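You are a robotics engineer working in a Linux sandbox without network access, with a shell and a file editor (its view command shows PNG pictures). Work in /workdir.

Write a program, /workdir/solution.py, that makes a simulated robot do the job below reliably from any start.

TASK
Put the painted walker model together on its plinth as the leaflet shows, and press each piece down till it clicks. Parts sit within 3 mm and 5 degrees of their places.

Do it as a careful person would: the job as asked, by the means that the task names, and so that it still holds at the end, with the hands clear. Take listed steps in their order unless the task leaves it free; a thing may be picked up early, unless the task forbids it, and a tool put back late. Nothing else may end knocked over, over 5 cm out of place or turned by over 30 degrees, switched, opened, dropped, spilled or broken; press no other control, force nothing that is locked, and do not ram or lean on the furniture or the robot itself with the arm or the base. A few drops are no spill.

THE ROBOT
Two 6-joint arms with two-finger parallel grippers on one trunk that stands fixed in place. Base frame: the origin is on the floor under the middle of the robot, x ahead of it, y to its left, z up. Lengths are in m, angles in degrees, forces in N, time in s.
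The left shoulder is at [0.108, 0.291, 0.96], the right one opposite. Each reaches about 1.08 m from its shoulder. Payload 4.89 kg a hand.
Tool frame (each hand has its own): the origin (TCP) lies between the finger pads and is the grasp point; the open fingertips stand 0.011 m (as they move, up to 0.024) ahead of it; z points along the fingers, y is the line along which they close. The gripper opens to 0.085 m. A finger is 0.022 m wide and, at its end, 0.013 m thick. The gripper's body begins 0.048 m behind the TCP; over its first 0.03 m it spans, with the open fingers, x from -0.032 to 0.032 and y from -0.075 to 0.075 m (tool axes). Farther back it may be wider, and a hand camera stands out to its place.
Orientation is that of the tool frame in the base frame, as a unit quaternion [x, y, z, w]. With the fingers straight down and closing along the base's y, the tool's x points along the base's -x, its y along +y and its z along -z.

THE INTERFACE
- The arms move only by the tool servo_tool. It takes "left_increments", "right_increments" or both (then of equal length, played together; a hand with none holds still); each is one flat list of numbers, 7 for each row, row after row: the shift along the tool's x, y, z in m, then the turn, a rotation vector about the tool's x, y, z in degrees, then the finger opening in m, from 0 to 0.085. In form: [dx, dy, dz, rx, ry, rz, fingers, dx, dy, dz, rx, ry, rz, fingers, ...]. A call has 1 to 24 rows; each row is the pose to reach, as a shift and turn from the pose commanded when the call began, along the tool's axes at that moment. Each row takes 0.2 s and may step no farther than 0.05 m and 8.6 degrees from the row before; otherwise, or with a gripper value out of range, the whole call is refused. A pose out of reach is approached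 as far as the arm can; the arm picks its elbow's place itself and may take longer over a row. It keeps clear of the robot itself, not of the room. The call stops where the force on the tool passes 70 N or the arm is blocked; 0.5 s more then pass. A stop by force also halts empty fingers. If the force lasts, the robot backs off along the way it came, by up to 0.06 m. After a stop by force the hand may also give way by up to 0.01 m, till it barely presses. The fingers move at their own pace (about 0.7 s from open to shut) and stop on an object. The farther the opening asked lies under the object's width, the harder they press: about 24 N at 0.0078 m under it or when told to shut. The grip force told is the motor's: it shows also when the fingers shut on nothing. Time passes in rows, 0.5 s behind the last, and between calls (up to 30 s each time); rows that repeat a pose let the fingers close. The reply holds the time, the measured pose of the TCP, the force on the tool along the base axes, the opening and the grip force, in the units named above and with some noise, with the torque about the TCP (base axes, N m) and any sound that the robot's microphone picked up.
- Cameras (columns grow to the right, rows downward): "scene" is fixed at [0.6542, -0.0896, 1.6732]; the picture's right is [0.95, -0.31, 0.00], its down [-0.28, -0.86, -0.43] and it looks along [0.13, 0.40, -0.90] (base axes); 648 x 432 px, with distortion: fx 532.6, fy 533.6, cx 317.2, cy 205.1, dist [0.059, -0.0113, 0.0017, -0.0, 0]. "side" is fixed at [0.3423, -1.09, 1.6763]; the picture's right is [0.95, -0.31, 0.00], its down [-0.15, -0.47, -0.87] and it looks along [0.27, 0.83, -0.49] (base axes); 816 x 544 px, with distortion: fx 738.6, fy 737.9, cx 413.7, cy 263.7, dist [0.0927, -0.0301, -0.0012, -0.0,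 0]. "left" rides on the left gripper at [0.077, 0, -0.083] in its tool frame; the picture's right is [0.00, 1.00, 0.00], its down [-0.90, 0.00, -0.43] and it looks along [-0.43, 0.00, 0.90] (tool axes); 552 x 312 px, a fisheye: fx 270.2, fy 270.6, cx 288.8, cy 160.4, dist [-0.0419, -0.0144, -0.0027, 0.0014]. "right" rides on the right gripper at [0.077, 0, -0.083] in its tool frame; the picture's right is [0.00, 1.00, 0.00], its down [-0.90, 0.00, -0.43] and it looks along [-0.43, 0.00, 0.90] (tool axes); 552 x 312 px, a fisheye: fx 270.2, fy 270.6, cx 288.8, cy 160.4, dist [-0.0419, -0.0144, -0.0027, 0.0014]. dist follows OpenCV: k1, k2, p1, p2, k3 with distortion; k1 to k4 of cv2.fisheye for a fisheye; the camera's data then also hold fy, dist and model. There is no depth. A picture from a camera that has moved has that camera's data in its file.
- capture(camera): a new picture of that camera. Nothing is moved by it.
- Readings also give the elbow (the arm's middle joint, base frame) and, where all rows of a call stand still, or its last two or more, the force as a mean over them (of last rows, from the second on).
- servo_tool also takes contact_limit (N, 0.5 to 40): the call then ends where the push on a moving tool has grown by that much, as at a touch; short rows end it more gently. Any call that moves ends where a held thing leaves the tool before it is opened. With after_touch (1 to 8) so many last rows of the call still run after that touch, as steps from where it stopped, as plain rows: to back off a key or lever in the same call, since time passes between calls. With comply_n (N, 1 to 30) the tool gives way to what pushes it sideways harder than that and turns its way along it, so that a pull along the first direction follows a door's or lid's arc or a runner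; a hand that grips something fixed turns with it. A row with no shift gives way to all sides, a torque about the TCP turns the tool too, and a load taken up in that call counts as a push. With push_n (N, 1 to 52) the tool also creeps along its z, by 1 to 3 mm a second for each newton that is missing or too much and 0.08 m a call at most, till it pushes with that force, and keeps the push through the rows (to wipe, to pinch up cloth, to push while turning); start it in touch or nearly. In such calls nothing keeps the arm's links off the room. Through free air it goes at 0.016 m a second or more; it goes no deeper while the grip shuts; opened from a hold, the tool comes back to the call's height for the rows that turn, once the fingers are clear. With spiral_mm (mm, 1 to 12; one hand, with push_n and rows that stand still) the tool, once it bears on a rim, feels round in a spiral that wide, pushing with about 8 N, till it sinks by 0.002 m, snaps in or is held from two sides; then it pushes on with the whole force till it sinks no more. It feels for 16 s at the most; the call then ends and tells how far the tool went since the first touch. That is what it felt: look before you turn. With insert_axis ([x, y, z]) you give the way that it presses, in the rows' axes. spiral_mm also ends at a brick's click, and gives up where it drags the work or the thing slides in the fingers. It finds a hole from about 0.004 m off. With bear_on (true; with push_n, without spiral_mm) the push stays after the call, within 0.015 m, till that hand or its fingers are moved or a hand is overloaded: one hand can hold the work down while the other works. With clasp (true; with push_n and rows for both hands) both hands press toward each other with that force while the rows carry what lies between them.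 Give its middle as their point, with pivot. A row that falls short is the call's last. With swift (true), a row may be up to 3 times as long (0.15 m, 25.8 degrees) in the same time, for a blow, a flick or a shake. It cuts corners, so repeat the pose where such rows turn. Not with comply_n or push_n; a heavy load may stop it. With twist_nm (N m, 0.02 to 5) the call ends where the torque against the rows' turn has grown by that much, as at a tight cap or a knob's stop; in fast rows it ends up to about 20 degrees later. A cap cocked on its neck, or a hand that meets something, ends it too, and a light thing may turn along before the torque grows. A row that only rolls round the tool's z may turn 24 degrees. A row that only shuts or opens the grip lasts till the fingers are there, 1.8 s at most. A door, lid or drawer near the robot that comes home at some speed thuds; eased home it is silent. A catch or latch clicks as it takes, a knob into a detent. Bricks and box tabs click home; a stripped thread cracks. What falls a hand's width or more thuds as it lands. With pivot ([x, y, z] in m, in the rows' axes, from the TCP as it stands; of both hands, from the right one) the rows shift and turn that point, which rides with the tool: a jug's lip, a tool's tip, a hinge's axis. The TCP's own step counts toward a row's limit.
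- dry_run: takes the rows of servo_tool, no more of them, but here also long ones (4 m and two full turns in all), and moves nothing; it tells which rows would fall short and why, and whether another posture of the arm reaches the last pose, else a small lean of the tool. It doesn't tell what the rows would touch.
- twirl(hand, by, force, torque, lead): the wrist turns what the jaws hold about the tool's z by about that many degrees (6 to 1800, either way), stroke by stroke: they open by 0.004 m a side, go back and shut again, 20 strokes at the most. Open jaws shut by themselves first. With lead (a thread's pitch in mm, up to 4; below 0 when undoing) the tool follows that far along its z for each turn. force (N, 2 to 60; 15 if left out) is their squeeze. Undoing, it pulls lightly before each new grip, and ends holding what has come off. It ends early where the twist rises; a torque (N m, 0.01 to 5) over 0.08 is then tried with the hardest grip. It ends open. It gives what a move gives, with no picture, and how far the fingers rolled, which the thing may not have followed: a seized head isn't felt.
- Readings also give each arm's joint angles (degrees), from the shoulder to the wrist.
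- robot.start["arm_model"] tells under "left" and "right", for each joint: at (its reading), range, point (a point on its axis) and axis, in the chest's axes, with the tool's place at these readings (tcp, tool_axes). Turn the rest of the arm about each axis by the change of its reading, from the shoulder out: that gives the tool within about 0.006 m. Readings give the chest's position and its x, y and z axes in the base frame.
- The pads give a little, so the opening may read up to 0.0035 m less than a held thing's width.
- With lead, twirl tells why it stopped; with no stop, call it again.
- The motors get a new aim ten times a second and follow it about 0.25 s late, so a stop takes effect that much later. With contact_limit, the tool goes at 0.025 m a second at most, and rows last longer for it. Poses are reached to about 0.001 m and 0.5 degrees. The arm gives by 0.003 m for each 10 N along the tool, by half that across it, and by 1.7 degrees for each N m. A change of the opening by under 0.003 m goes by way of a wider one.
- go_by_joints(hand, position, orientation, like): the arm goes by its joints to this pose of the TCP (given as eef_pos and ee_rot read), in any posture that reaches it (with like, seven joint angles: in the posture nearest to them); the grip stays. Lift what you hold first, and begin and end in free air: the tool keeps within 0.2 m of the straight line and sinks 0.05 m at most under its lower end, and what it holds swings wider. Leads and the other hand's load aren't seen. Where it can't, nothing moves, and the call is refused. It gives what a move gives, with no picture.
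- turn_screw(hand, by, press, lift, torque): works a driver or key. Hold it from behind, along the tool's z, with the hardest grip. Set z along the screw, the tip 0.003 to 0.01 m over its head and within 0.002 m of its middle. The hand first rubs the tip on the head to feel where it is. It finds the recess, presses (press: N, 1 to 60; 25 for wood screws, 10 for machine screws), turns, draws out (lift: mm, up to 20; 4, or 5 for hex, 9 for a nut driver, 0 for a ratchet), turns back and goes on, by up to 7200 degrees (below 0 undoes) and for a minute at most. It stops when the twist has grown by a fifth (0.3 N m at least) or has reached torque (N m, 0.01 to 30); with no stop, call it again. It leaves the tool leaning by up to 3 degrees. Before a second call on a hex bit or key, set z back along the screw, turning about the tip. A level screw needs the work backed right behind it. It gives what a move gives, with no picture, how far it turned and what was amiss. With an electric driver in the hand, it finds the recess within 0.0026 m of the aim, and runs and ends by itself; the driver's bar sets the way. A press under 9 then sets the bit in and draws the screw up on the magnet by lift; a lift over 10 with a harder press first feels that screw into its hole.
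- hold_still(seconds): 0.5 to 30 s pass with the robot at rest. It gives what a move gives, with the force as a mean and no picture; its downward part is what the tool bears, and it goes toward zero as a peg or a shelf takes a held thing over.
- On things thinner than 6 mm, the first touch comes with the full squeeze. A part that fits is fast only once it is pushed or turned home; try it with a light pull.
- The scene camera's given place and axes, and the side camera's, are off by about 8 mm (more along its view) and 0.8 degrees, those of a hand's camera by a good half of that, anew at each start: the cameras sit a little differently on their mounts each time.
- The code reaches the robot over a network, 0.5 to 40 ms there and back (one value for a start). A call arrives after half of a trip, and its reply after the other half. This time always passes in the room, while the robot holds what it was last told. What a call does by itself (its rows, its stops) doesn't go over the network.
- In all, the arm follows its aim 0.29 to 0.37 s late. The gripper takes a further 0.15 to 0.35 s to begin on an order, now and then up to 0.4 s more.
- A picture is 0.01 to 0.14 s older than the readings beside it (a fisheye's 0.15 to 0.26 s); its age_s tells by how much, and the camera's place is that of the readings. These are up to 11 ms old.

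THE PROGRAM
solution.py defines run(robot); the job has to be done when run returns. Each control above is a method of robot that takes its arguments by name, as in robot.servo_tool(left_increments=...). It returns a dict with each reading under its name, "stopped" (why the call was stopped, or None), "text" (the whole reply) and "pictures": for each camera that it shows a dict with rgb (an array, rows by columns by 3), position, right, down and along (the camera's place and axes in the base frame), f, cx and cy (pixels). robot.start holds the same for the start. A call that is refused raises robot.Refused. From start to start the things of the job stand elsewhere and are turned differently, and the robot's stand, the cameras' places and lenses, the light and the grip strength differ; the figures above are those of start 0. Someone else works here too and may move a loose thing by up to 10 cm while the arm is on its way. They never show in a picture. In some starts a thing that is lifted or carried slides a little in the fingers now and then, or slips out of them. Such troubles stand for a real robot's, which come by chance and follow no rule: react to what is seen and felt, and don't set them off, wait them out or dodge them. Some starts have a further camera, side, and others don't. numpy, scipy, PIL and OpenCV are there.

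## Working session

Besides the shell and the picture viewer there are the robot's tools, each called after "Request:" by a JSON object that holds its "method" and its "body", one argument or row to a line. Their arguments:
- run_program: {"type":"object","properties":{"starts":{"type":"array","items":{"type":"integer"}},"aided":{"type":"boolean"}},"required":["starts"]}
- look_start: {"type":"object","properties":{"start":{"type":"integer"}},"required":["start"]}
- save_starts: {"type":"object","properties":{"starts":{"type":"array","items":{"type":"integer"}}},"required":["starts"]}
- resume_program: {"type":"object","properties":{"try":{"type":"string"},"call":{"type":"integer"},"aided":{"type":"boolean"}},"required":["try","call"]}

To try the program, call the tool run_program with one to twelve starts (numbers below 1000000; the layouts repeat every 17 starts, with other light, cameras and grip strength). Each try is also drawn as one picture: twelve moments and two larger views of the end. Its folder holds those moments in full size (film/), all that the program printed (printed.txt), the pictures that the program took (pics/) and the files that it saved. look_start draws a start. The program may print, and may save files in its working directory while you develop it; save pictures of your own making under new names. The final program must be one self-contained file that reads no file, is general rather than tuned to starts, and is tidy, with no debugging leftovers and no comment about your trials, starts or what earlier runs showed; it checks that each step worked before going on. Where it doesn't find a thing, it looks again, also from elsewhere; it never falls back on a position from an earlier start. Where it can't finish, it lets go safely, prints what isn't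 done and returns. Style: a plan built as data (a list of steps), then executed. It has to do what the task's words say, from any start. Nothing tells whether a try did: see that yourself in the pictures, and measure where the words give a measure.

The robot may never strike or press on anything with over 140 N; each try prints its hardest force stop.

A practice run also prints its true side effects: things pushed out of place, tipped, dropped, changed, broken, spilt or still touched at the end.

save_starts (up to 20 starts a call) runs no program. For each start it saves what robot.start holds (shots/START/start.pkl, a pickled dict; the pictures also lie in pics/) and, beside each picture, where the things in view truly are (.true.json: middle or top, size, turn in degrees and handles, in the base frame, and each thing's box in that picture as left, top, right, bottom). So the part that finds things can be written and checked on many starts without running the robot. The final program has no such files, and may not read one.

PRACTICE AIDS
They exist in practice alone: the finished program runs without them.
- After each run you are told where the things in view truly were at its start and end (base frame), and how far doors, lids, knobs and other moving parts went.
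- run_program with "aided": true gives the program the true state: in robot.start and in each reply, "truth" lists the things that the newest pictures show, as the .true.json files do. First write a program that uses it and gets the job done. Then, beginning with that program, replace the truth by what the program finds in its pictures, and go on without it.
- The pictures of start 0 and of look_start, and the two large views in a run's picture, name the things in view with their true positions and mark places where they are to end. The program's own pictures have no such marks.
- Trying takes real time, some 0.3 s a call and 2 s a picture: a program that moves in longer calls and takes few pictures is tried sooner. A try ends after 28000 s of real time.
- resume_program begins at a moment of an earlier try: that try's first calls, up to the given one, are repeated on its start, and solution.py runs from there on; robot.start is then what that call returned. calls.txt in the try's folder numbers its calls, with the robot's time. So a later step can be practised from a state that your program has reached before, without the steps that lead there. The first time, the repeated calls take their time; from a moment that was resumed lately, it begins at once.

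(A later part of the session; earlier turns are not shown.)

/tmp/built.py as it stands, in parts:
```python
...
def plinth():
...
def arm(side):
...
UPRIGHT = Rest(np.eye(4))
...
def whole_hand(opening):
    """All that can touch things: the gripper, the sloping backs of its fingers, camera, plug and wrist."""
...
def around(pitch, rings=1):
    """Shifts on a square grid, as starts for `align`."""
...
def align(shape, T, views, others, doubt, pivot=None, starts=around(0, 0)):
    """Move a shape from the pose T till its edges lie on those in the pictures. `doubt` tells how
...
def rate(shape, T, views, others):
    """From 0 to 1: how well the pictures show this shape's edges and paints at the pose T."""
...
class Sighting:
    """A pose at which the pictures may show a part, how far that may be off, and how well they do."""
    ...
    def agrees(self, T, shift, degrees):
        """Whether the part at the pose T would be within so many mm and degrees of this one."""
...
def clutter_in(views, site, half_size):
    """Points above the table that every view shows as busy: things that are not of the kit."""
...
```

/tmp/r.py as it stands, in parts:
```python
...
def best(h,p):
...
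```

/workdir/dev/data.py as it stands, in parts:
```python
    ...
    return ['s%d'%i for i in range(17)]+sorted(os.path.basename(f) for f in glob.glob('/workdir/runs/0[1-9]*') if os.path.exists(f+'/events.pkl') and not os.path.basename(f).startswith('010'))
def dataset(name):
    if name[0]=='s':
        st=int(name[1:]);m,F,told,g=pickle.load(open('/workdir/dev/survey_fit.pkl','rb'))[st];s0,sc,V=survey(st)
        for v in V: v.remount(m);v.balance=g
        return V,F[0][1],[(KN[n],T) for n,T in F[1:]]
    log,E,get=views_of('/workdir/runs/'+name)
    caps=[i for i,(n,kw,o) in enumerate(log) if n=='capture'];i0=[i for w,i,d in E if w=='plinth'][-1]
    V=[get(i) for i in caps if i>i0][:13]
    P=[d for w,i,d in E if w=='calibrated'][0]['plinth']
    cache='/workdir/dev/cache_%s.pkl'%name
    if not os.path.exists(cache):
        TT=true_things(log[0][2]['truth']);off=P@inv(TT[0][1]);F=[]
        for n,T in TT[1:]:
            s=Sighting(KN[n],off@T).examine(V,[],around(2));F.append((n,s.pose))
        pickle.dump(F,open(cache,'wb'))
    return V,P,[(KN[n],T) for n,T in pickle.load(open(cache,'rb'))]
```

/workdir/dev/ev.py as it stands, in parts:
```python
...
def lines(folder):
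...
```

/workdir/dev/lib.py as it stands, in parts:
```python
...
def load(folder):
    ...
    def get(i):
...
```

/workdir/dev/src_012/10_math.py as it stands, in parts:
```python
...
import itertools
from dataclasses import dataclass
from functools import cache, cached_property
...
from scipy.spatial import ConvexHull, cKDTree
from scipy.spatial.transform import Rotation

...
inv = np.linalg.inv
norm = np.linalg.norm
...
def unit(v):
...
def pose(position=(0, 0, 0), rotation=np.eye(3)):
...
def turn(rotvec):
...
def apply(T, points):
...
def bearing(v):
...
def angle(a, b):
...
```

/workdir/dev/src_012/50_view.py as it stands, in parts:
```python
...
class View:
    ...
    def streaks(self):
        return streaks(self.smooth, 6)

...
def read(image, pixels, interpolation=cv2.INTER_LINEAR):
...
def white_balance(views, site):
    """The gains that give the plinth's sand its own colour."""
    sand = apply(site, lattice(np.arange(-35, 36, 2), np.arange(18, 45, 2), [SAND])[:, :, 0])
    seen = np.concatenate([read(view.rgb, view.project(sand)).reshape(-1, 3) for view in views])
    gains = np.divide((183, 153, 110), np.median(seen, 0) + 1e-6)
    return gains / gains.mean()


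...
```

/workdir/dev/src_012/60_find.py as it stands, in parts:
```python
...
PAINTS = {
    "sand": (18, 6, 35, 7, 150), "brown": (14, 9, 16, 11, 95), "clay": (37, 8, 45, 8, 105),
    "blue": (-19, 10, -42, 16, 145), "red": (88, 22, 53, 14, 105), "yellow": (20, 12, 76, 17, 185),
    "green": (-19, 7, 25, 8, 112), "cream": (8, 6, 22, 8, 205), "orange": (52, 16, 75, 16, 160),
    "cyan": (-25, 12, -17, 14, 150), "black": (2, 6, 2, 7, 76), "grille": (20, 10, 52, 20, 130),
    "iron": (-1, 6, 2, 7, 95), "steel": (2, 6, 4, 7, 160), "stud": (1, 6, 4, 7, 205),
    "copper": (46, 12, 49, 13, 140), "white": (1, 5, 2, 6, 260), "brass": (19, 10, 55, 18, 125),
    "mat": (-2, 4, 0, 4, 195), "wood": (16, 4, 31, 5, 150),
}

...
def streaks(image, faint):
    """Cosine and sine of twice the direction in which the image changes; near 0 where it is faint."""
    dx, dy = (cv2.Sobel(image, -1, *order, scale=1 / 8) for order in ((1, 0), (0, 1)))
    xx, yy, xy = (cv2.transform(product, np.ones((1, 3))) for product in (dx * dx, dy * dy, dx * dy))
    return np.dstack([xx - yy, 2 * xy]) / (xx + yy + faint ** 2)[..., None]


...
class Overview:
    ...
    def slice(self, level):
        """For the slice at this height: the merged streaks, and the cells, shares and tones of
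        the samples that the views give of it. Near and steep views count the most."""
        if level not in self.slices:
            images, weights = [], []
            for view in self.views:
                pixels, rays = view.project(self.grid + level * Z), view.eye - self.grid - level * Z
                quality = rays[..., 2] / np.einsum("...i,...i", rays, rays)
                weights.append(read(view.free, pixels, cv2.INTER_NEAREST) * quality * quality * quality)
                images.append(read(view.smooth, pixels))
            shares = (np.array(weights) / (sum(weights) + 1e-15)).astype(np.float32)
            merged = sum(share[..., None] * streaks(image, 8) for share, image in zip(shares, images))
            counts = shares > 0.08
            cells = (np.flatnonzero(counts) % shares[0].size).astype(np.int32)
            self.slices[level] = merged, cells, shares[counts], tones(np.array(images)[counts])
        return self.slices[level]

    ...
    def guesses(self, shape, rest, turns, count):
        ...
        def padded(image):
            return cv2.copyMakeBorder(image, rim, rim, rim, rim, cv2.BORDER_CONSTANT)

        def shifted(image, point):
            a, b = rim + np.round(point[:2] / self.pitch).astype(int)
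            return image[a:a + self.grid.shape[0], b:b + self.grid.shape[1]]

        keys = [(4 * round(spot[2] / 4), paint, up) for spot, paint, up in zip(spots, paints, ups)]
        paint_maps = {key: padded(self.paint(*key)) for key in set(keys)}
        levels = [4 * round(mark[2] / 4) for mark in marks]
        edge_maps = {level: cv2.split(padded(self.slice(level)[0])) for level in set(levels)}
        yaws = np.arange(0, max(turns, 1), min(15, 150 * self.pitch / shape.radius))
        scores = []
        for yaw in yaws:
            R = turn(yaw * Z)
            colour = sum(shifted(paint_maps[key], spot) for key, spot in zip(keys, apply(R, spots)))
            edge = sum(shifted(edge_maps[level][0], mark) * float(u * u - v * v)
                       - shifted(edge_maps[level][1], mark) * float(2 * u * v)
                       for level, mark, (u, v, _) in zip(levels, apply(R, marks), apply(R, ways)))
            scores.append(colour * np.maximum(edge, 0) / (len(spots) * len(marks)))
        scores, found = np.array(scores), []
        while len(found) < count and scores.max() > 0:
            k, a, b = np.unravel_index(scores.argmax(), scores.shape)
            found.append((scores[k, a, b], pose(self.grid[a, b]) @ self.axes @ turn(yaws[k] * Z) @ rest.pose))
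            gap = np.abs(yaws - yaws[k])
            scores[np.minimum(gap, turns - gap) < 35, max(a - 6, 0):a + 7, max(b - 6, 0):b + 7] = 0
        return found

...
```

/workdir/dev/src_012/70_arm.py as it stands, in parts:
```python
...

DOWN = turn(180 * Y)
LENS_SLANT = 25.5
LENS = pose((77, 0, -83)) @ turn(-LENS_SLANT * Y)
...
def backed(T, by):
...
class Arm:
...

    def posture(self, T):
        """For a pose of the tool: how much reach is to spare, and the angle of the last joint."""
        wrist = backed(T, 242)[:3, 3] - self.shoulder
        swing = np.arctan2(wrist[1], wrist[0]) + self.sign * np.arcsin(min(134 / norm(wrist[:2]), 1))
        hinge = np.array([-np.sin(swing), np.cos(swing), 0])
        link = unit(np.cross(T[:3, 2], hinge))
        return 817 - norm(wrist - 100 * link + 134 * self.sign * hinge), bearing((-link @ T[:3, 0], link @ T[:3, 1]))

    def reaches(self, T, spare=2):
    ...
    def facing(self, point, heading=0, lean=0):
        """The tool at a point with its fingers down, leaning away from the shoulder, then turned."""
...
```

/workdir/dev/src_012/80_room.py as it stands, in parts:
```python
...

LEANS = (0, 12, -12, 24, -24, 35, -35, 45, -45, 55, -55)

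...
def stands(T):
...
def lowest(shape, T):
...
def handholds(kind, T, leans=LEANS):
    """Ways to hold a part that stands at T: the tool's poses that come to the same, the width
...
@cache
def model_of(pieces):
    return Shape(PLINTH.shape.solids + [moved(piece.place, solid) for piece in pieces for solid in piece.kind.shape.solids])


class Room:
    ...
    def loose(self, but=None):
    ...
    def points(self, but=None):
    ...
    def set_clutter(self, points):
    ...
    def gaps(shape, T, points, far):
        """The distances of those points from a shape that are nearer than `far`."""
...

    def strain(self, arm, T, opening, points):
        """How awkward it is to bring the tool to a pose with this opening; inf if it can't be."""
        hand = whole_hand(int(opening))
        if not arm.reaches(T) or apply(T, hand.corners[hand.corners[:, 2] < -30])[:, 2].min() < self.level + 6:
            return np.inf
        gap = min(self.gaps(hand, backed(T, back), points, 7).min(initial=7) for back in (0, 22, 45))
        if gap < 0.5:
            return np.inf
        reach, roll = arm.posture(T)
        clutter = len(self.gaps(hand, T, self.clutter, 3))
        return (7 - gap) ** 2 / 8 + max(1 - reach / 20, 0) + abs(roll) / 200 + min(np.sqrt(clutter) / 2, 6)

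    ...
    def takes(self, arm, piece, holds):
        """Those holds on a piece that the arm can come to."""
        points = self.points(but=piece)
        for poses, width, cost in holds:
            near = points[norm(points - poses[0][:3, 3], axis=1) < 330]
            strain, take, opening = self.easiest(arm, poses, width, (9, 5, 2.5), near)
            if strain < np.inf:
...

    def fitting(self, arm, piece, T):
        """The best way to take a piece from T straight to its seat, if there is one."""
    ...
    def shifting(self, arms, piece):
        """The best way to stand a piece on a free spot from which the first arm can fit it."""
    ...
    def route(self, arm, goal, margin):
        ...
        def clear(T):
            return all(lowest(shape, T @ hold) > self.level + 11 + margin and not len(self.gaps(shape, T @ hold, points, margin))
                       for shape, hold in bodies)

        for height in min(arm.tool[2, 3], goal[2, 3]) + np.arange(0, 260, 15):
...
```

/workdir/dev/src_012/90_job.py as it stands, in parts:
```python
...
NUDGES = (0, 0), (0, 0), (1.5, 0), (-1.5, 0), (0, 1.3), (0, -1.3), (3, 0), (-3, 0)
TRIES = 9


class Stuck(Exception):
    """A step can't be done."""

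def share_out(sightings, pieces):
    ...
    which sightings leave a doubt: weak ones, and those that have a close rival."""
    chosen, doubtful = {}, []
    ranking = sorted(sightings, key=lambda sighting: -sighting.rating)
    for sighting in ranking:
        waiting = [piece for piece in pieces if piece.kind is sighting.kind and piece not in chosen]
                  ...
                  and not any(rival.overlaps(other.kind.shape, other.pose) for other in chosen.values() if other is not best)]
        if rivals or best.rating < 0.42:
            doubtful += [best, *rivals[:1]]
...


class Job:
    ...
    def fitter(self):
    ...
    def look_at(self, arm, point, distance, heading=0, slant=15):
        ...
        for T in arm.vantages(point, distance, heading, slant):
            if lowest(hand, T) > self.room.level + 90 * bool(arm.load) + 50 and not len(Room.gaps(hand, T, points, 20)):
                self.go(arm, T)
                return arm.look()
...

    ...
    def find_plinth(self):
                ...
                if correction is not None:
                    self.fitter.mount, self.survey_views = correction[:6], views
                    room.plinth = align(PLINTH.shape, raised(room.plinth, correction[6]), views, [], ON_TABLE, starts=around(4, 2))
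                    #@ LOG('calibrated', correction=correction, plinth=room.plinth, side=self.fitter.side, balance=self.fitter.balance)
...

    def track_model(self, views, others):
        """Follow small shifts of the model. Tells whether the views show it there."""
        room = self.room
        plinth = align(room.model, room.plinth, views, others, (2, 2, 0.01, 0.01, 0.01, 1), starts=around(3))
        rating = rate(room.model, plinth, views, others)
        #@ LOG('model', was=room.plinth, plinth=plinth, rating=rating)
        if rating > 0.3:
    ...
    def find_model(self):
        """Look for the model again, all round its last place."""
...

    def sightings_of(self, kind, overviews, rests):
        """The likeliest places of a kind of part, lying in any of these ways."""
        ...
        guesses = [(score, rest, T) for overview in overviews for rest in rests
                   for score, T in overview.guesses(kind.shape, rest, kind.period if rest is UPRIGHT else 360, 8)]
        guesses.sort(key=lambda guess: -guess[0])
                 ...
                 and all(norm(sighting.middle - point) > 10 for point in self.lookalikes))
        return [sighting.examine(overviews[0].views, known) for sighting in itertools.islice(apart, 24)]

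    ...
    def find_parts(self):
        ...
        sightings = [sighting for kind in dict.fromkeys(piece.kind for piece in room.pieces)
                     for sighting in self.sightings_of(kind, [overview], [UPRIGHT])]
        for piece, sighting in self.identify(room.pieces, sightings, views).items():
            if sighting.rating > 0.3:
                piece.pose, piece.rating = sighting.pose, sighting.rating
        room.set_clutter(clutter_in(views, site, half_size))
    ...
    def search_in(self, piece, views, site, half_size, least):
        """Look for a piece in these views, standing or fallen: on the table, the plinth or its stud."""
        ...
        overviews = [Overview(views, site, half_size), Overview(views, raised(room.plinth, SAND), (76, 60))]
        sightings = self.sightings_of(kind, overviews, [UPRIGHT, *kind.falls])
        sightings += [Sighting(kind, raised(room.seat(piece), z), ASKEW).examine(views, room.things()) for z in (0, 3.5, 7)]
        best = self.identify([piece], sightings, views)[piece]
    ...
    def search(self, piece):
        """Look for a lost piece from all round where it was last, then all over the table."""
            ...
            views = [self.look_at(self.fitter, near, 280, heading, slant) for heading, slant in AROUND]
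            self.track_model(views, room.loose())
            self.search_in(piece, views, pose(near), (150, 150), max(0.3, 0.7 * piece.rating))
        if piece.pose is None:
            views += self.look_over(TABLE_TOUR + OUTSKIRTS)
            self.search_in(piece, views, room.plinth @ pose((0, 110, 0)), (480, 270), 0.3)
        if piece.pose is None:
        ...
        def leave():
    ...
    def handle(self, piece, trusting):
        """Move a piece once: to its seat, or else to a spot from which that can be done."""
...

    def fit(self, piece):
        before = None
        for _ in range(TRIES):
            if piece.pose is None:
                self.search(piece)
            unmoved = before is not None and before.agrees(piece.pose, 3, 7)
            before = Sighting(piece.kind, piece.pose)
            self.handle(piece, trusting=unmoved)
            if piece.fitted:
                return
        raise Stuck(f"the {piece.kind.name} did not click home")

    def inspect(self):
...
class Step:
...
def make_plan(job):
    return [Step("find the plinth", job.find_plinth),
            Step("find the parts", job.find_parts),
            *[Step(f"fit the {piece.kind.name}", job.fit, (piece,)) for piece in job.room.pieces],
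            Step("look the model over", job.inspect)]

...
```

View /workdir/v/a.png

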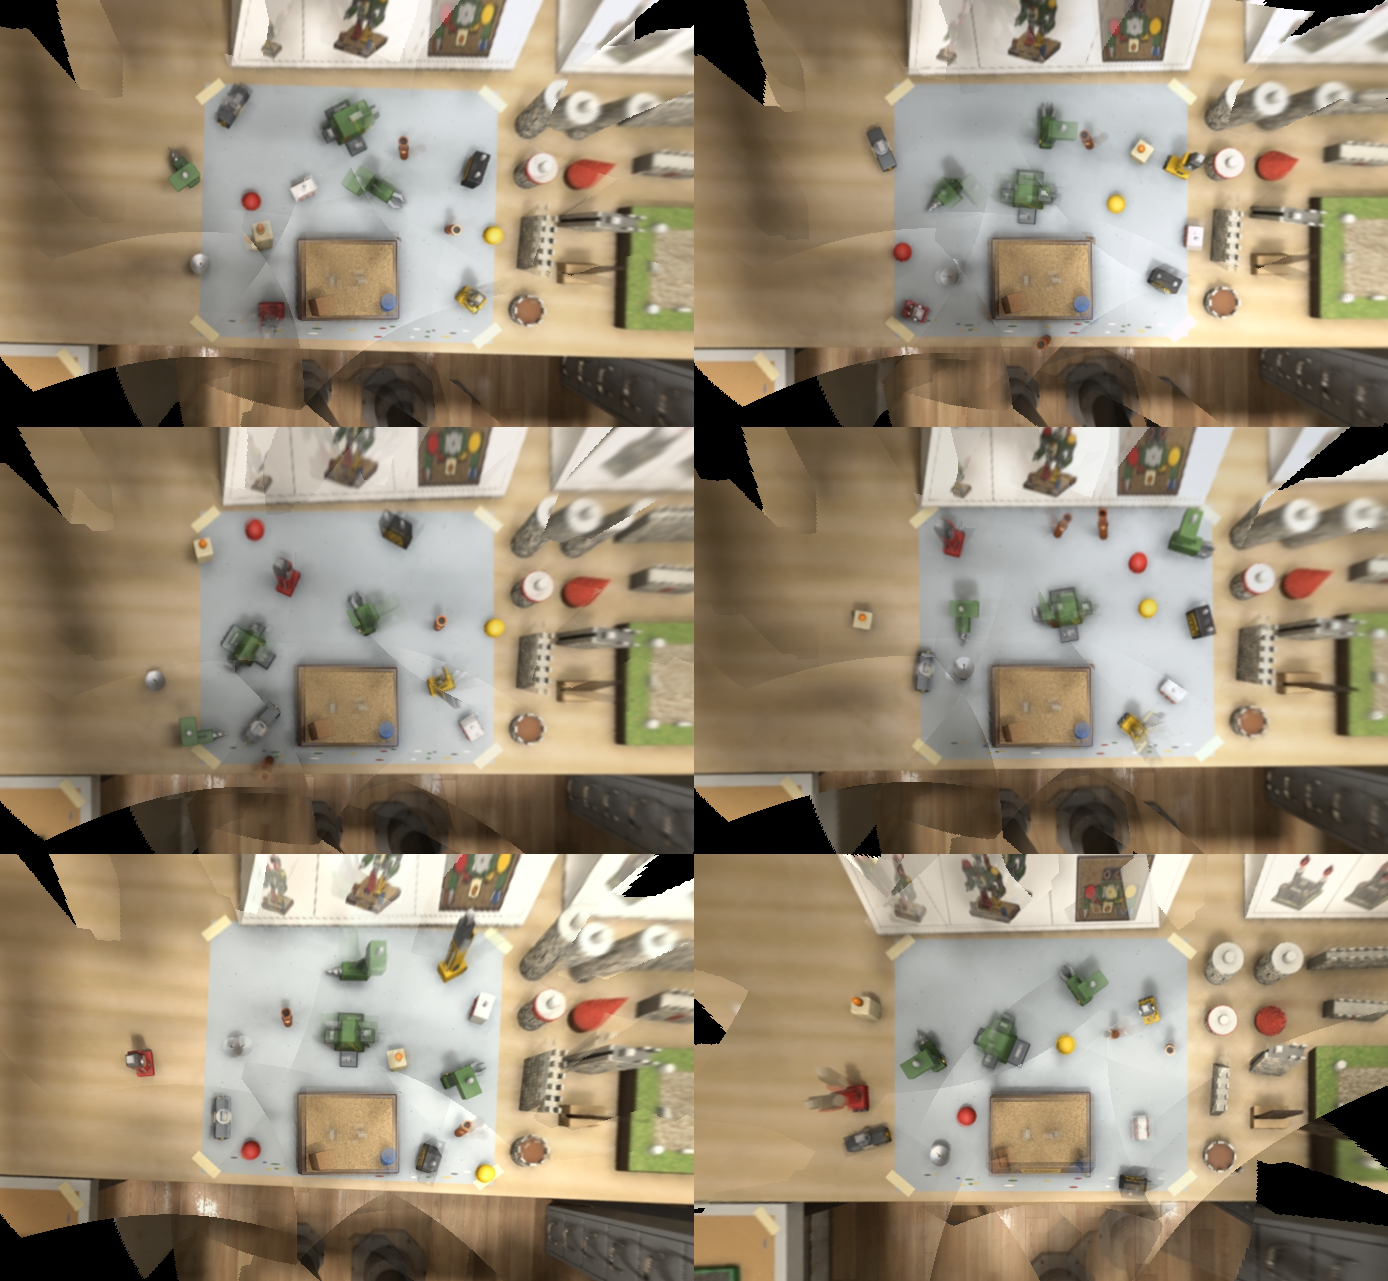

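```bash
cd /workdir && python3 - <<'E'
import re
def sub(f,a,b,n=1):
    s=open(f).read();assert s.count(a)>=1,(f,a);open(f,'w').write(s.replace(a,b) if n==0 else s.replace(a,b,n))
f='src/60_find.py'
sub(f,'''    "green": (-19, 7, 25, 8, 112), "cream": (8, 6, 22, 8, 205), "orange": (52, 16, 75, 16, 160),
    "cyan": (-25, 12, -17, 14, 150), "black": (2, 6, 2, 7, 76), "grille": (20, 10, 52, 20, 130),
    "iron": (-1, 6, 2, 7, 95), "steel": (2, 6, 4, 7, 160), "stud": (1, 6, 4, 7, 205),
    "copper": (46, 12, 49, 13, 140), "white": (1, 5, 2, 6, 260), "brass": (19, 10, 55, 18, 125),
    "mat": (-2, 4, 0, 4, 195), "wood": (16, 4, 31, 5, 150),
''','''    "green": (-19, 7, 25, 8, 112), "cream": (8, 6, 22, 8, 195), "orange": (52, 16, 75, 16, 160),
    "cyan": (-25, 12, -17, 14, 150), "black": (2, 6, 2, 7, 76), "grille": (20, 10, 52, 20, 130),
    "iron": (-1, 6, 2, 7, 95), "steel": (2, 6, 5, 7, 140), "stud": (1, 6, 4, 7, 195),
    "copper": (42, 13, 46, 14, 135), "white": (0, 5, 1, 7, 245), "brass": (19, 10, 55, 18, 125),
''')
sub(f,'"sand": (18, 6, 35, 7, 150)','"sand": (18, 6, 35, 7, 140)')
sub(f,'''    """Cosine and sine of twice the direction in which the image changes; near 0 where it is faint."""
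    dx, dy = (cv2.Sobel(image, -1, *order, scale=1 / 8) for order in ((1, 0), (0, 1)))''','''    """Cosine and sine of twice the direction in which the image changes; near 0 where the change
    is faint beside the brightness."""
    dx, dy = (cv2.Sobel(np.log(image + 20), -1, *order, scale=1 / 8) for order in ((1, 0), (0, 1)))''')
sub(f,'streaks(image, 8)','streaks(image, 0.035)')
sub('src/50_view.py','streaks(self.smooth, 6)','streaks(self.smooth, 0.02)')
sub(f,'''            colour = sum(shifted(paint_maps[key], spot) for key, spot in zip(keys, apply(R, spots)))
''','''            matched = dict.fromkeys(amounts, 0)
            for key, spot in zip(keys, apply(R, spots)):
                matched[key[1]] += shifted(paint_maps[key], spot)
            colour = np.exp(sum(np.log(0.05 + matched[paint] / amount) * amount for paint, amount in amounts.items()) / len(spots))
''')
sub(f,'scores.append(colour * np.maximum(edge, 0) / (len(spots) * len(marks)))','scores.append(colour * np.maximum(edge, 0) / len(marks))')
sub(f,'''        paint_maps = {key''','''        amounts = Counter(paints.tolist())
        paint_maps = {key''')
sub('src/10_math.py','from dataclasses','from collections import Counter\nfrom dataclasses')
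sub('src/50_view.py','''    """The gains that give the plinth's sand its own colour."""''','''    """The gains that give the plinth's sand its own colour and brightness."""''')
sub('src/50_view.py','''    gains = np.divide((183, 153, 110), np.median(seen, 0) + 1e-6)
    return gains / gains.mean()''','''    return np.divide((172, 144, 104), np.maximum(np.median(seen, 0), 20))''')
s=open('dev/data.py').read()
s=s.replace("def dataset(name):","def dataset(name):\n    V,P,F=_dataset(name);g=white_balance(V[:7],P)\n    for v in V: v.balance=g;v.__dict__.pop('smooth',None);v.__dict__.pop('streaks',None)\n    return V,P,F\ndef _dataset(name):")
open('dev/data.py','w').write(s)
s=open('dev/t_var.py').read()
s=re.sub(r"    if f1:.*\n    else:.*\n    if pn:.*\n","",s);s=re.sub(r"    if nrm:\n(        .*\n)+","",s)
open('dev/t_var.py','w').write(s)
E
cd dev; export OMP_NUM_THREADS=1 OPENBLAS_NUM_THREADS=1; time timeout 570 python3 t_var.py "[(0,0,0,0)]"
```

```text
(0, 0, 0, 0)
  signal pod   ranks [0 0 3] score ratio [0.91 1.1  1.22] true [0.47 0.51] false [0.19 0.29] margin [0.18 0.26 0.28]
  radar dish   ranks [2 4 5] score ratio [0.68 0.68 0.69] true [0.35 0.52] false [0.32 0.37] margin [0.07 0.09 0.09]
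  exhaust pipe ranks [1 1 2] score ratio [0.9  0.95 1.27] true [0.38 0.47] false [0.14 0.19] margin [0.25 0.26 0.27]
  red leg      ranks [0 0 0] score ratio [1.39 1.94 1.97] true [0.39 0.48] false [0.17 0.28] margin [0.16 0.19 0.22]
  yellow dome  ranks [0 0 1] score ratio [2.41 3.31 3.57] true [0.54 0.66] false [0.2 0.3] margin [0.27 0.32 0.39]
real	1m14.611s
user	2m3.407s
sys	0m1.532s
```

```bash
cd /workdir/dev && cat > t_hv.py <<'E'
from ev import *
A=[]
for f in sorted(glob.glob('/workdir/runs/012*')):
    L=list(lines(f))
    for k,(i,w,d,s) in enumerate(L):
        if w=='plan': name=d['name'];fit=d['fitting']
        if w=='inhand': A.append((name,(d['hold']-d['planned'])[:3,3]))
        if w=='hover' and (abs((d['hold']-d['before'])[1,3])>.9 or (d['hold']-d['before'])[2,3]<-1.5): print(f[-2:],i,name,s,'=>',next(('%s %s'%(w2,s2[:60]) for i2,w2,d2,s2 in L[k:] if w2 in('touch','setdown','slipped')),''))
for n in dict.fromkeys(a for a,b in A):
    B=np.array([b for a,b in A if a==n]);print('%-13s'%n,len(B),'mean',np.median(B,0),'max dev',np.abs(B-np.median(B,0)).max(0))
E
timeout 100 python3 t_hv.py
```

```text
21 289 exhaust pipe hold d(1.8 -0.3 -2.1) turn(0.4 4.9 0.6) r 0.29 w 13.3 => setdown tool=(908.8 370.9 769.4) leave=(908.2 370.9 768.0) force=(0.
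22 74 yellow leg hold d(-0.3 1.8 -0.0) turn(-1.8 -0.3 -0.5) r 0.22 w 20.1 => touch (-0.4 0.4 0.2) F(-0.2 1.6 1.0) w20.1 heard: snap
24 299 red dome hold d(-0.2 0.0 -3.6) turn(-0.0 -0.3 0.0) r 0.31 w 27.5 => touch (-0.1 0.4 0.3) F(0.0 -0.2 0.3) w27.5 heard: snap
27 99 yellow leg hold d(-0.3 -2.0 2.2) turn(1.8 -0.2 0.5) r 0.35 w 19.7 => touch (0.6 0.3 -0.7) F(0.4 0.6 0.8) w19.7 heard: snap
29 298 red dome hold d(-0.8 0.0 -3.0) turn(-0.0 -1.4 -0.0) r 0.27 w 27.5 => touch (0.0 0.1 -0.5) F(2.5 -0.4 3.9) w27.5 heard: snap
30 179 cockpit hold d(-0.1 0.0 -1.8) turn(-0.2 1.5 0.3) r 0.49 w 24.8 => setdown tool=(901.8 -330.7 769.7) leave=(901.3 -329.9 768.0) force=(
red leg       10 mean [-0.03  0.01 -0.13] max dev [1.15 1.55 0.62]
yellow leg    11 mean [-0.1   0.91  0.03] max dev [1.36 2.01 2.04]
hip block     8 mean [ 0.1  -0.09 -0.2 ] max dev [0.74 0.3  0.87]
torso         11 mean [-0.58 -0.05  0.06] max dev [1.04 0.47 1.05]
engine        10 mean [ 0.28 -0.08  0.2 ] max dev [0.86 0.31 0.95]
cockpit       10 mean [ 0.   -0.08  0.25] max dev [1.3  0.3  1.19]
exhaust pipe  19 mean [-0.09 -0.1  -0.13] max dev [1.33 0.4  0.67]
drill arm     9 mean [-0.46 -0.06  0.28] max dev [0.99 0.72 0.93]
claw arm      11 mean [-0.38 -0.12  0.02] max dev [2.02 0.37 0.59]
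red dome      8 mean [ 0.15 -0.1   0.15] max dev [0.64 0.26 0.81]
yellow dome   8 mean [ 0.24 -0.12 -0.18] max dev [1.46 0.29 0.91]
signal pod    7 mean [-0.07 -0.04 -0.16] max dev [0.93 0.38 0.61]
radar dish    6 mean [ 0.21 -0.09  0.39] max dev [0.96 0.19 1.05]
```

```bash
cd /workdir && cat > dev/edit.py <<'E'
def sub(f,a,b,n=1):
    f='/workdir/src/'+f if '/' not in f else f
    s=open(f).read();assert s.count(a)>=1,(f,a[:80]);open(f,'w').write(s.replace(a,b) if n==0 else s.replace(a,b,n))
E
cd dev && python3 - <<'E'
from edit import sub
f='70_arm.py'
sub(f,'''    def posture(self, T):
        """For a pose of the tool: how much reach is to spare, and the angle of the last joint."""
        wrist = backed(T, 242)[:3, 3] - self.shoulder
        swing = np.arctan2(wrist[1], wrist[0]) + self.sign * np.arcsin(min(134 / norm(wrist[:2]), 1))
        hinge = np.array([-np.sin(swing), np.cos(swing), 0])
        link = unit(np.cross(T[:3, 2], hinge))
        return 817 - norm(wrist - 100 * link + 134 * self.sign * hinge), bearing((-link @ T[:3, 0], link @ T[:3, 1]))
''','''    def wrist(self, T):
        """For a pose of the tool: the three corners of the wrist from the forearm's end on, as
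        seen from the shoulder."""
        last = backed(T, 242)[:3, 3] - self.shoulder
        swing = np.arctan2(last[1], last[0]) + self.sign * np.arcsin(min(134 / norm(last[:2]), 1))
        hinge = np.array([-np.sin(swing), np.cos(swing), 0])
        middle = last - 100 * unit(np.cross(T[:3, 2], hinge))
        return middle + 134 * self.sign * hinge, middle, last

    def posture(self, T):
        """For a pose of the tool: how much reach is to spare, and the angle of the last joint."""
        first, middle, last = self.wrist(T)
        return UPPER_ARM + FOREARM - norm(first), bearing(((middle - last) @ T[:3, 0], (last - middle) @ T[:3, 1]))

    def spine(self, T):
        """For a pose of the tool: points along the middle of the forearm and the wrist."""
        first, middle, last = self.wrist(T)
        span, way = norm(first), unit(first)
        along = min((UPPER_ARM ** 2 - FOREARM ** 2 + span ** 2) / (2 * span), UPPER_ARM)
        elbow = along * way + np.sqrt(UPPER_ARM ** 2 - along ** 2) * unit(Z - way[2] * way)
        return self.shoulder + np.r_[np.linspace(elbow, first, 12), np.linspace(first, middle, 5), np.linspace(middle, last, 4)]
''')
sub(f,'DOWN = turn(180 * Y)\n','UPPER_ARM, FOREARM, ARM_RADIUS = 425, 392, 68\nDOWN = turn(180 * Y)\n')
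f='80_room.py'
sub(f,'''    def strain(self, arm, T, opening, points):''','''    def elbow_room(self, arm, T, points):
        """How far the forearm and the wrist keep from the table and from these points."""
        spine = arm.spine(T)
        high = points[points[:, 2] > spine[:, 2].min() - ARM_RADIUS - 60]
        return cdist(spine, high).min(initial=spine[:, 2].min() - self.level) - ARM_RADIUS

    def strain(self, arm, T, opening, points):''')
sub(f,'''        gap = min(self.gaps(hand, backed(T, back), points, 7).min(initial=7) for back in (0, 22, 45))
        if gap < 0.5:
            return np.inf
''','''        gap = min(self.gaps(hand, backed(T, back), points, 7).min(initial=7) for back in (0, 22, 45))
        if gap < 0.5 or min(self.elbow_room(arm, backed(T, back), points) for back in (0, 65)) < 6:
            return np.inf
''')
sub(f,'''            near = points[norm(points - poses[0][:3, 3], axis=1) < 330]
''','''            near = points[(norm(points - poses[0][:3, 3], axis=1) < 330) | (points[:, 2] > self.level + 70)]
''')
sub(f,'''            return all(lowest(shape, T @ hold) > self.level + 11 + margin and not len(self.gaps(shape, T @ hold, points, margin))
                       for shape, hold in bodies)
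''','''            return self.elbow_room(arm, T, points) > margin and all(
                lowest(shape, T @ hold) > self.level + 11 + margin and not len(self.gaps(shape, T @ hold, points, margin))
                for shape, hold in bodies)
''')
sub('10_math.py','from scipy.spatial.transform','from scipy.spatial.distance import cdist\nfrom scipy.spatial.transform')
f='90_job.py'
sub(f,'''            if lowest(hand, T) > self.room.level + 90 * bool(arm.load) + 50 and not len(Room.gaps(hand, T, points, 20)):
''','''            if (lowest(hand, T) > self.room.level + 50 and self.room.elbow_room(arm, T, points) > 20
                    and not len(Room.gaps(hand, T, points, 20))):
''')
E
cat > t_plan.py <<'E'
from data import *
class Fake: pass
def setup(st):
    V,P,F=dataset('s%d'%st);s0=load(f'/workdir/runs/{"008" if st < 12 else "009"}_start{st}')[0][2]
    r=Fake();r.start=s0;job=Job(r);room=job.room;room.plinth=P
    for k,T in F: next(p for p in room.pieces if p.kind is k and p.pose is None).pose=T
    job.arms.sort(key=lambda arm:-arm.posture(arm.facing(room.plinth[:3,3]))[0])
    room.set_clutter(clutter_in(V,room.plinth@pose((0,110,0)),(410,270)))
    room.table=ConvexHull(room.points()[:,:2]).equations
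    return job,V
def f(st):
    job,V=setup(st);room=job.room;t0=time.time();out=[];at=int(os.environ.get('AT',99))
    lean=lambda T:round(angle(T[:3,2],-Z));nm=lambda p:p.kind.name[:2]+p.kind.name.split()[-1][:2]
    def shift(p):
        h=room.shifting(job.arms,p)
        if not h: return None
        s='[%s%d c%.0f e%.0f]'%(h.arm.side[0],lean(h.take),h.cost,room.elbow_room(h.arm,h.take,room.points()))
        p.pose=h.leave@inv(h.take)@p.pose;return s
    for i,p in enumerate(room.pieces):
        if i==at:
            for q in room.pieces[i:]:
                if not any(job.fitter.reaches(T) for poses,_,_ in handholds(q.kind,q.pose,LEANS[:3]) for T in poses): out.append('*'+nm(q)+str(shift(q)))
        g=room.fitting(job.fitter,p,p.pose);s=nm(p)
        if not g:
            h=shift(p)
            if not h: out.append(s+':FAIL');p.fitted=True;p.pose=None;continue
            s+=h;g=room.fitting(job.fitter,p,p.pose)
        if s!=nm(p) or g.cost>6: out.append(s+':%.0f'%g.cost+('L' if lean(g.take) else '')+('w%.0f'%g.width if g.width!=p.kind.grips[0].width else ''))
        p.fitted=True;p.pose=None
    return '%d %s %.0fs'%(st,' '.join(out),time.time()-t0)
if __name__=='__main__':
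    from multiprocessing import Pool
    for l in Pool(2).imap(f,[int(a) for a in sys.argv[1:]] or range(17)): print(l)
E
export OMP_NUM_THREADS=1 OPENBLAS_NUM_THREADS=1; time timeout 280 python3 t_plan.py; AT=0 timeout 280 python3 t_plan.py
```

```text
0 yele:7w20 6s
1 yele:8Lw20 clar[l24 c3 e45]:1 yedo:7 sipo:8L 11s
2 yele:9w20 enen:7 sipo:8 9s
3 rele:9Lw20 yele:14Lw20 enen:10L sipo:10 4s
4 rele[l24 c5 e163]:1 yele[l24 c3 e175]:3w20 enen:8 expi[l35 c10 e36]:1 clar:7L sipo:10 12s
5 enen[l24 c4 e26]:1 coco[l12 c1 e136]:3 sipo:7 10s
6 yele[l12 c7 e202]:3w20 enen:7 sipo:8 9s
7 yele:FAIL toto[l24 c2 e53]:0 enen:6 expi:10L clar[l24 c4 e9]:1 sipo:10 9s
8 clar[l24 c5 e61]:1 8s
9 toto:6L enen[l12 c5 e48]:1 expi[l24 c6 e39]:0 expi:7 14s
10 yele:6w20 expi:6L expi:7L clar[l12 c5 e52]:1 7s
11 sipo:9 5s
12 yele[l55 c11 e10]:2w20 enen:7 drar[l24 c2 e8]:1 sipo[r45 c18 e97]:4 11s
13 rele[r24 c5 e169]:1 hibl:7L coco[r35 c7 e17]:3 9s
14 coco[l0 c1 e93]:3 yedo:8L sipo:6 12s
15 toto:8Lw45 coco:7 sipo:10 9s
16 rele:7w20 yedo:7 sipo[l35 c6 e52]:8L 13s
0 yele:7w20 7s
1 yele:8Lw20 clar[l24 c3 e45]:1 yedo:7 sipo:8L 10s
2 yele:9w20 enen:7 sipo:8 7s
3 rele:9Lw20 yele:14Lw20 enen:10L sipo:10 5s
4 *rele[l24 c5 e163] *yele[l24 c3 e175] *expi[l35 c6 e46] yele:8w20 enen:8 clar:7L sipo:10 13s
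5 *enen[l24 c4 e146] coco[l12 c1 e136]:3 sipo:7 9s
6 yele[l12 c7 e202]:3w20 enen:7 sipo:8 8s
7 *yeleNone *toto[l24 c2 e154] *clar[l24 c4 e176] yele:FAIL enen:6 expi:10L clar[l12 c4 e233]:1 sipo:10 13s
8 clar[l24 c5 e61]:1 10s
9 *expi[l24 c6 e154] toto:6L enen[l12 c5 e48]:1 expi:7 16s
10 yele:6w20 expi:6L expi:7L clar[l12 c5 e52]:1 7s
11 sipo:9 6s
12 *yele[l55 c11 e37] *drar[l24 c2 e175] *sipo[l24 c11 e141] enen:7 14s
13 *rele[r24 c5 e169] *coco[r35 c7 e58] hibl:7L coco:13 11s
14 coco[l0 c1 e93]:3 yedo:8L sipo:6 13s
15 toto:8Lw45 coco:7 sipo:10 8s
16 rele:7w20 yedo:7 sipo[l35 c6 e52]:8L 16s
real	1m35.286s
user	2m52.609s
sys	0m1.341s
```

```bash
cd /workdir/dev && cat > t_7.py <<'E'
from t_plan import *
job,V=setup(7);room=job.room
room.pieces[0].fitted=True;room.pieces[0].pose=None
p=room.pieces[1];print(p.pose[:3,3],bearing(p.pose[:3,0]),[(q.kind.name,q.pose[:2,3].round()) for q in room.pieces[2:]])
pts=room.points(but=p)
for arm in job.arms:
  for poses,w,c in handholds(p.kind,p.pose):
    for T in poses:
        if arm.posture(T)[0]>-12:
            hand=whole_hand(int(w+10))
            print(arm.side,'w',w,'lean %.0f reach %.0f roll %.0f'%(angle(T[:3,2],-Z),*arm.posture(T)),'low %.0f'%(apply(T,hand.corners[hand.corners[:,2]<-30])[:,2].min()-room.level),'gap %.1f'%min(room.gaps(hand,backed(T,b),pts,7).min(initial=7) for b in (0,22,45)),'elbow',[round(room.elbow_room(arm,backed(T,b),pts)) for b in (0,65)],'spine z',(arm.spine(T)[[0,11,16,20],2]-room.level).round())
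E
OMP_NUM_THREADS=1 timeout 100 python3 t_7.py
```

```text
[1056.51  -21.04  740.44] -86.34326153308932 [('hip block', array([808., 311.])), ('torso', array([1008.,  173.])), ('engine', array([757.,  46.])), ('cockpit', array([942., 384.])), ('exhaust pipe', array([794., -42.])), ('exhaust pipe', array([862., -55.])), ('drill arm', array([948., 296.])), ('claw arm', array([1006.,   65.])), ('red dome', array([823.,  39.])), ('yellow dome', array([878.,  -9.])), ('signal pod', array([744., -23.])), ('radar dish', array([787., 390.]))]
right w 18 lean 45 reach -8 roll -171 low 66 gap 7.0 elbow [49, 131] spine z [185. 153. 153. 223.]
right w 18 lean 45 reach -3 roll -171 low 66 gap 7.0 elbow [48, 131] spine z [185. 153. 153. 223.]
right w 18 lean 55 reach 1 roll -172 low 53 gap 5.9 elbow [2, 52] spine z [179. 108. 108. 189.]
right w 18 lean 55 reach 6 roll -172 low 53 gap 6.0 elbow [3, 54] spine z [211. 108. 108. 189.]
right w 18 lean 45 reach -8 roll 9 low 40 gap 7.0 elbow [49, 131] spine z [185. 153. 153. 223.]
right w 18 lean 45 reach -3 roll 9 low 40 gap 7.0 elbow [48, 131] spine z [185. 153. 153. 223.]
right w 18 lean 55 reach 1 roll 8 low 16 gap 5.9 elbow [2, 52] spine z [179. 108. 108. 189.]
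right w 18 lean 55 reach 6 roll 8 low 16 gap 6.0 elbow [3, 54] spine z [211. 108. 108. 189.]
```

```bash
cd /workdir/dev && python3 - <<'E'
from edit import sub
f='80_room.py'
sub(f,'''        if gap < 0.5 or min(self.elbow_room(arm, backed(T, back), points) for back in (0, 65)) < 6:
            return np.inf
''','''        space = min(self.elbow_room(arm, backed(T, back), points) for back in (0, 65))
        if gap < 0.5 or space < 0:
            return np.inf
''')
sub(f,'''        return (7 - gap) ** 2 / 8 + max(1 - reach / 20, 0) + abs(roll) / 200 + min(np.sqrt(clutter) / 2, 6)''',
'''        return ((7 - gap) ** 2 / 8 + max(4 - space / 4, 0) + max(1 - reach / 20, 0) + abs(roll) / 200
                + min(np.sqrt(clutter) / 2, 6))''')
sub(f,'LEANS = (0, 12, -12, 24, -24, 35, -35, 45, -45, 55, -55)','LEANS = (0, 12, -12, 24, -24, 35, -35, 43, -43, 50, -50, 56, -56)')
sub('70_arm.py','425, 392, 68','425, 392, 66')
E
export OMP_NUM_THREADS=1 OPENBLAS_NUM_THREADS=1; timeout 280 python3 t_plan.py 7 12 13 4; AT=0 timeout 280 python3 t_plan.py 7 12 13 4; AT=1 timeout 280 python3 t_plan.py 7 12 13 4; python3 ev.py 012_start24 plan,pregrasp,closed,setdown 0 150; python3 ev.py 012_start29 plan,pregrasp,closed,setdown,bump,missed 0 130
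```

```text
7 yele[r50 c21 e28]:3w20 toto[l24 c2 e55]:0 enen:6 expi:10L clar[l24 c5 e11]:1 sipo:10 16s
12 yele[l56 c13 e10]:2w20 enen:7 drar[l24 c4 e10]:1 sipo[r43 c18 e106]:4 15s
13 rele[r24 c5 e171]:1 hibl:7L coco[r35 c7 e19]:3 10s
4 rele[l24 c5 e165]:1 yele[l24 c3 e177]:3w20 enen:8 expi[l35 c10 e38]:1 clar:7L sipo:10 17s
7 *yele[r50 c21 e28] *toto[l24 c2 e156] *clarNone enen:6 expi:10L clar[l24 c5 e11]:1 sipo:10 14s
12 *yele[l56 c11 e34] *drar[l24 c2 e177] *sipo[l24 c11 e143] enen:7 15s
13 *rele[r24 c5 e171] *coco[r35 c7 e60] hibl:7L coco:13 10s
4 *rele[l24 c5 e165] *yele[l24 c3 e177] *expi[l35 c6 e48] yele:8w20 enen:8 clar:7L sipo:10 17s
7 *yele[r50 c21 e28] *toto[l24 c2 e156] *clar[l24 c4 e178] enen:6 expi:10L sipo:10 15s
12 *yele[l56 c13 e10] *drar[l24 c2 e177] *sipo[l24 c11 e60] enen:7 15s
13 rele[r24 c5 e171]:1 *coco[r35 c7 e60] hibl:7L coco:8 12s
4 rele[l24 c5 e165]:1 *yele[l24 c3 e177] *expi[l35 c6 e41] enen:8 clar:7L sipo:10 17s
47 plan name=red leg fitting=True tilt=0.0 left=0.0 at=(895.1 430.6 740.9) to=(812.0 194.8 763.1) cost=0.5
49 pregrasp red leg [0.0 0.3 0.0 |-0.0 -0.0 0.7] r 0.49/0.47 cost 0.5 open 36 lean 0 left
51 closed w 18.2/18.0 [-0.7 0.0 -0.4 |-0.1 0.2 -0.2] F(0.5 -0.1 0.2)
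63 plan name=yellow leg fitting=False tilt=0.0 left=0.0 at=(1056.1 -21.1 740.9) to=(924.2 158.8 740.9) cost=21.3
69 pregrasp yellow leg [-1.4 -0.3 -0.0 |-0.0 -0.0 0.2] r 0.46/0.43 cost 21.3 open 36 lean 55 right
74 closed w 18.0/18.0 [0.2 -0.0 -0.7 |-0.1 0.2 -0.3] F(0.5 -0.2 0.3)
80 setdown tool=(916.7 141.5 791.3) leave=(916.3 141.5 791.7) force=(-0.4 0.0 0.1)
84 plan name=yellow leg fitting=True tilt=0.0 left=0.0 at=(924.2 158.8 740.9) to=(811.5 154.9 763.1) cost=2.5
88 pregrasp yellow leg [2.1 -1.1 0.0 |-0.0 0.0 0.8] r 0.59/0.43 cost 2.5 open 38 lean 0 left
90 closed w 19.6/20.5 [0.7 0.4 -0.1 |-0.2 0.4 -0.2] F(-0.5 0.3 0.6)
105 plan name=hip block fitting=True tilt=0.0 left=0.0 at=(808.8 311.4 740.9) to=(812.3 174.8 821.3) cost=0.9
107 pregrasp hip block [0.9 -0.6 0.0 |-0.0 -0.0 -1.0] r 0.67/0.65 cost 0.9 open 40 lean 0 left
110 closed w 21.7/22.0 [0.6 -0.5 0.2 |0.0 -0.2 -0.0] F(-0.2 0.9 -0.3)
124 plan name=torso fitting=False tilt=0.0 left=0.0 at=(1008.0 172.7 740.9) to=(863.4 335.1 741.0) cost=2.4
126 pregrasp torso [-0.9 0.6 0.0 |0.0 0.0 0.2] r 0.65/0.62 cost 2.4 open 52 lean 24 left
128 closed w 34.3/33.9 [0.2 -0.3 -0.6 |-0.2 -0.2 0.2] F(0.3 0.0 2.7)
149 plan name=torso fitting=True tilt=0.0 left=0.0 at=(1001.0 176.7 740.9) to=(811.5 176.2 839.4) cost=6.2
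46 plan name=red leg fitting=True tilt=0.0 left=0.0 at=(881.0 482.7 741.0) to=(793.0 197.6 763.2) cost=2.8
49 pregrasp red leg [0.2 -0.0 -0.0 |-0.0 -0.0 0.2] r 0.44/0.44 cost 2.8 open 38 lean 0 left
52 closed w 19.9/20.5 [0.1 0.8 0.2 |0.0 0.4 -0.4] F(-0.6 0.4 -0.3)
68 plan name=yellow leg fitting=False tilt=0.0 left=0.0 at=(1042.5 35.8 741.0) to=(878.0 436.7 741.0) cost=10.5
71 pregrasp yellow leg [-0.1 0.1 0.0 |0.0 -0.0 0.9] r 0.57/0.49 cost 10.5 open 36 lean 55 left
73 closed w 18.0/18.0 [-0.1 0.7 -0.5 |-0.3 0.0 -0.1] F(0.6 -0.3 -0.5)
79 setdown tool=(878.8 453.6 796.0) leave=(878.3 452.9 793.3) force=(0.5 0.0 -0.2)
83 plan name=yellow leg fitting=True tilt=0.0 left=0.0 at=(878.0 436.7 741.0) to=(794.8 157.4 763.2) cost=2.4
85 pregrasp yellow leg [0.4 1.1 0.0 |-0.0 0.0 -0.3] r 0.42/0.49 cost 2.4 open 38 lean 0 left
87 closed w 20.1/20.5 [0.3 -0.2 0.0 |0.0 0.3 0.2] F(-0.1 -0.1 0.0)
102 plan name=hip block fitting=True tilt=0.0 left=0.0 at=(807.8 366.9 741.0) to=(792.8 177.9 821.4) cost=0.4
104 pregrasp hip block [0.0 0.2 0.0 |-0.0 -0.0 0.0] r 0.73/0.58 cost 0.4 open 40 lean 0 left
106 closed w 21.8/22.0 [-0.2 0.8 -0.2 |-0.2 -0.0 -0.1] F(-1.0 -0.5 -0.3)
122 plan name=torso fitting=True tilt=0.0 left=0.0 at=(933.5 179.5 741.0) to=(793.3 177.9 839.5) cost=0.9
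124 pregrasp torso [-0.4 -0.1 0.0 |-0.0 0.0 0.2] r 0.68/0.70 cost 0.9 open 52 lean 0 left
126 closed w 34.0/33.9 [0.3 0.5 0.3 |-0.1 -0.2 0.2] F(0.3 0.2 0.0)
```

```bash
cd /workdir/dev && python3 - <<'E'
from edit import sub
f='90_job.py'
sub(f,'''    def fit(self, piece):
        before = None
        for _ in range(TRIES):
            if piece.pose is None:
                self.search(piece)
            unmoved = before is not None and before.agrees(piece.pose, 3, 7)
            before = Sighting(piece.kind, piece.pose)
            self.handle(piece, trusting=unmoved)
            if piece.fitted:
                return
        raise Stuck(f"the {piece.kind.name} did not click home")
''','''    def work_on(self, piece, needs_it):
        """Handle a loose piece for as long as it needs it; look for it whenever it is lost."""
        before = None
        for _ in range(TRIES):
            if piece.pose is None and not piece.fitted:
                self.search(piece)
            if piece.fitted or not needs_it(piece):
                return
            unmoved = before is not None and before.agrees(piece.pose, 3, 7)
            before = Sighting(piece.kind, piece.pose)
            self.handle(piece, trusting=unmoved)

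    def gather(self):
        """Bring far parts within reach while the model is too low to be in the arm's way."""
        for piece in self.room.pieces:
            self.work_on(piece, lambda far: not within_easy_reach(self.fitter, far) and self.room.shifting(self.arms, far))

    def fit(self, piece):
        self.work_on(piece, lambda _: True)
        if not piece.fitted:
            raise Stuck(f"the {piece.kind.name} did not click home")
''')
sub(f,'''    return [Step("find the plinth", job.find_plinth),
            Step("find the parts", job.find_parts),
            *[Step(f"fit the {piece.kind.name}", job.fit, (piece,)) for piece in job.room.pieces],
''','''    fits = [Step(f"fit the {piece.kind.name}", job.fit, (piece,)) for piece in job.room.pieces]
    return [Step("find the plinth", job.find_plinth),
            Step("find the parts", job.find_parts),
            Step("gather the far parts", job.gather),
            *fits[:2],
            Step("gather the far parts that were hemmed in", job.gather),
            *fits[2:],
''')
sub('80_room.py','''@cache
def model_of(''','''def within_easy_reach(arm, piece):
    holds = handholds(piece.kind, piece.pose, LEANS[:3]) if stands(piece.pose) else ()
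    return any(arm.reaches(T) for poses, _, _ in holds for T in poses)


@cache
def model_of(''')
sub(f,'''        plinth = align(room.model, room.plinth, views, others, (2, 2, 0.01, 0.01, 0.01, 1), starts=around(3))
        rating = rate(room.model, plinth, views, others)
''','''        poses = [align(room.model, room.plinth, views, others, (2, 2, 0.01, 0.01, 0.01, 1), starts=starts)
                 for starts in (around(0, 0), around(3))]
        rating, plinth = max(((rate(room.model, T, views, others), T) for T in poses), key=lambda fit: fit[0])
''')
sub(f,'''            self.track_model(views, room.loose())
            self.search_in(piece, views, pose(near), (150, 150), max(0.3, 0.7 * piece.rating))
''','''            if norm(near - room.plinth[:3, 3]) < 100 and not self.track_model(views, room.loose()):
                self.find_model()
            self.search_in(piece, views, pose(near), (150, 150), max(SURE - 0.05, 0.7 * piece.rating))
''')
sub(f,'''            self.search_in(piece, views, room.plinth @ pose((0, 110, 0)), (480, 270), 0.3)''','''            self.search_in(piece, views, room.plinth @ pose((0, 110, 0)), (480, 270), SURE - 0.05)''')
sub(f,'''        sightings = self.sightings_of(kind, overviews, [UPRIGHT, *kind.falls])
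''','''        sightings = self.sightings_of(kind, overviews, [UPRIGHT], 16) + self.sightings_of(kind, overviews, kind.falls, 24)
''')
sub(f,'''    def sightings_of(self, kind, overviews, rests):''','''    def sightings_of(self, kind, overviews, rests, count):''')
sub(f,'''kind.period if rest is UPRIGHT else 360, 8)]''','''kind.period if rest is UPRIGHT else 360, count)]''')
sub(f,'itertools.islice(apart, 24)','itertools.islice(apart, count)')
sub(f,'self.sightings_of(kind, [overview], [UPRIGHT])]','self.sightings_of(kind, [overview], [UPRIGHT], 12)]')
sub(f,'''            if sighting.rating > 0.3:
                piece.pose, piece.rating''','''            if sighting.rating > SURE:
                piece.pose, piece.rating''')
sub(f,'''    ranking = sorted(sightings, key=lambda sighting: -sighting.rating)
    for sighting in ranking:''','''    ranking = sorted(sightings, key=lambda sighting: -sighting.rating - 0.04 * stands(sighting.pose))
    for sighting in ranking:''')
sub(f,'if rivals or best.rating < 0.42:','if rivals or best.rating < SURE + 0.05:')
sub(f,'TRIES = 9\n','TRIES = 9\n\n# The rating from which a sighting is taken for a part.\nSURE = 0.39\n')
sub(f,'''                    self.fitter.mount, self.survey_views = correction[:6], views
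''','''                    self.fitter.mount, self.survey_views = correction[:6], views
''')
E
grep -n "balance" ../src/*.py | cut -c1-170
```

```text
../src/50_view.py:14:    def __init__(self, picture, told=None, hand=None, balance=1):
../src/50_view.py:15:        self.rgb, self.hand, self.balance = picture["rgb"], hand, balance
../src/50_view.py:57:        return cv2.GaussianBlur((self.rgb * self.balance).astype(np.float32), (0, 0), 0.6)
../src/50_view.py:109:def white_balance(views, site):
../src/70_arm.py:44:        self.mount, self.balance = None, 1
../src/70_arm.py:131:        view = View(picture, tool @ self.lens, (gripper(int(np.clip(self.width, 0, 85))), tool), self.balance)
../src/90_job.py:107:        self.fitter.balance = white_balance([view], best.pose)
../src/90_job.py:121:                    #@ LOG('calibrated', correction=correction, plinth=room.plinth, side=self.fitter.side, balance=self.fitter.balance)
../src/90_job.py:160:        arm.balance = white_balance([view], room.plinth)
../src/90_job.py:161:        #@ LOG('calibrated', correction=arm.mount, plinth=room.plinth, side=arm.side, balance=arm.balance)
```

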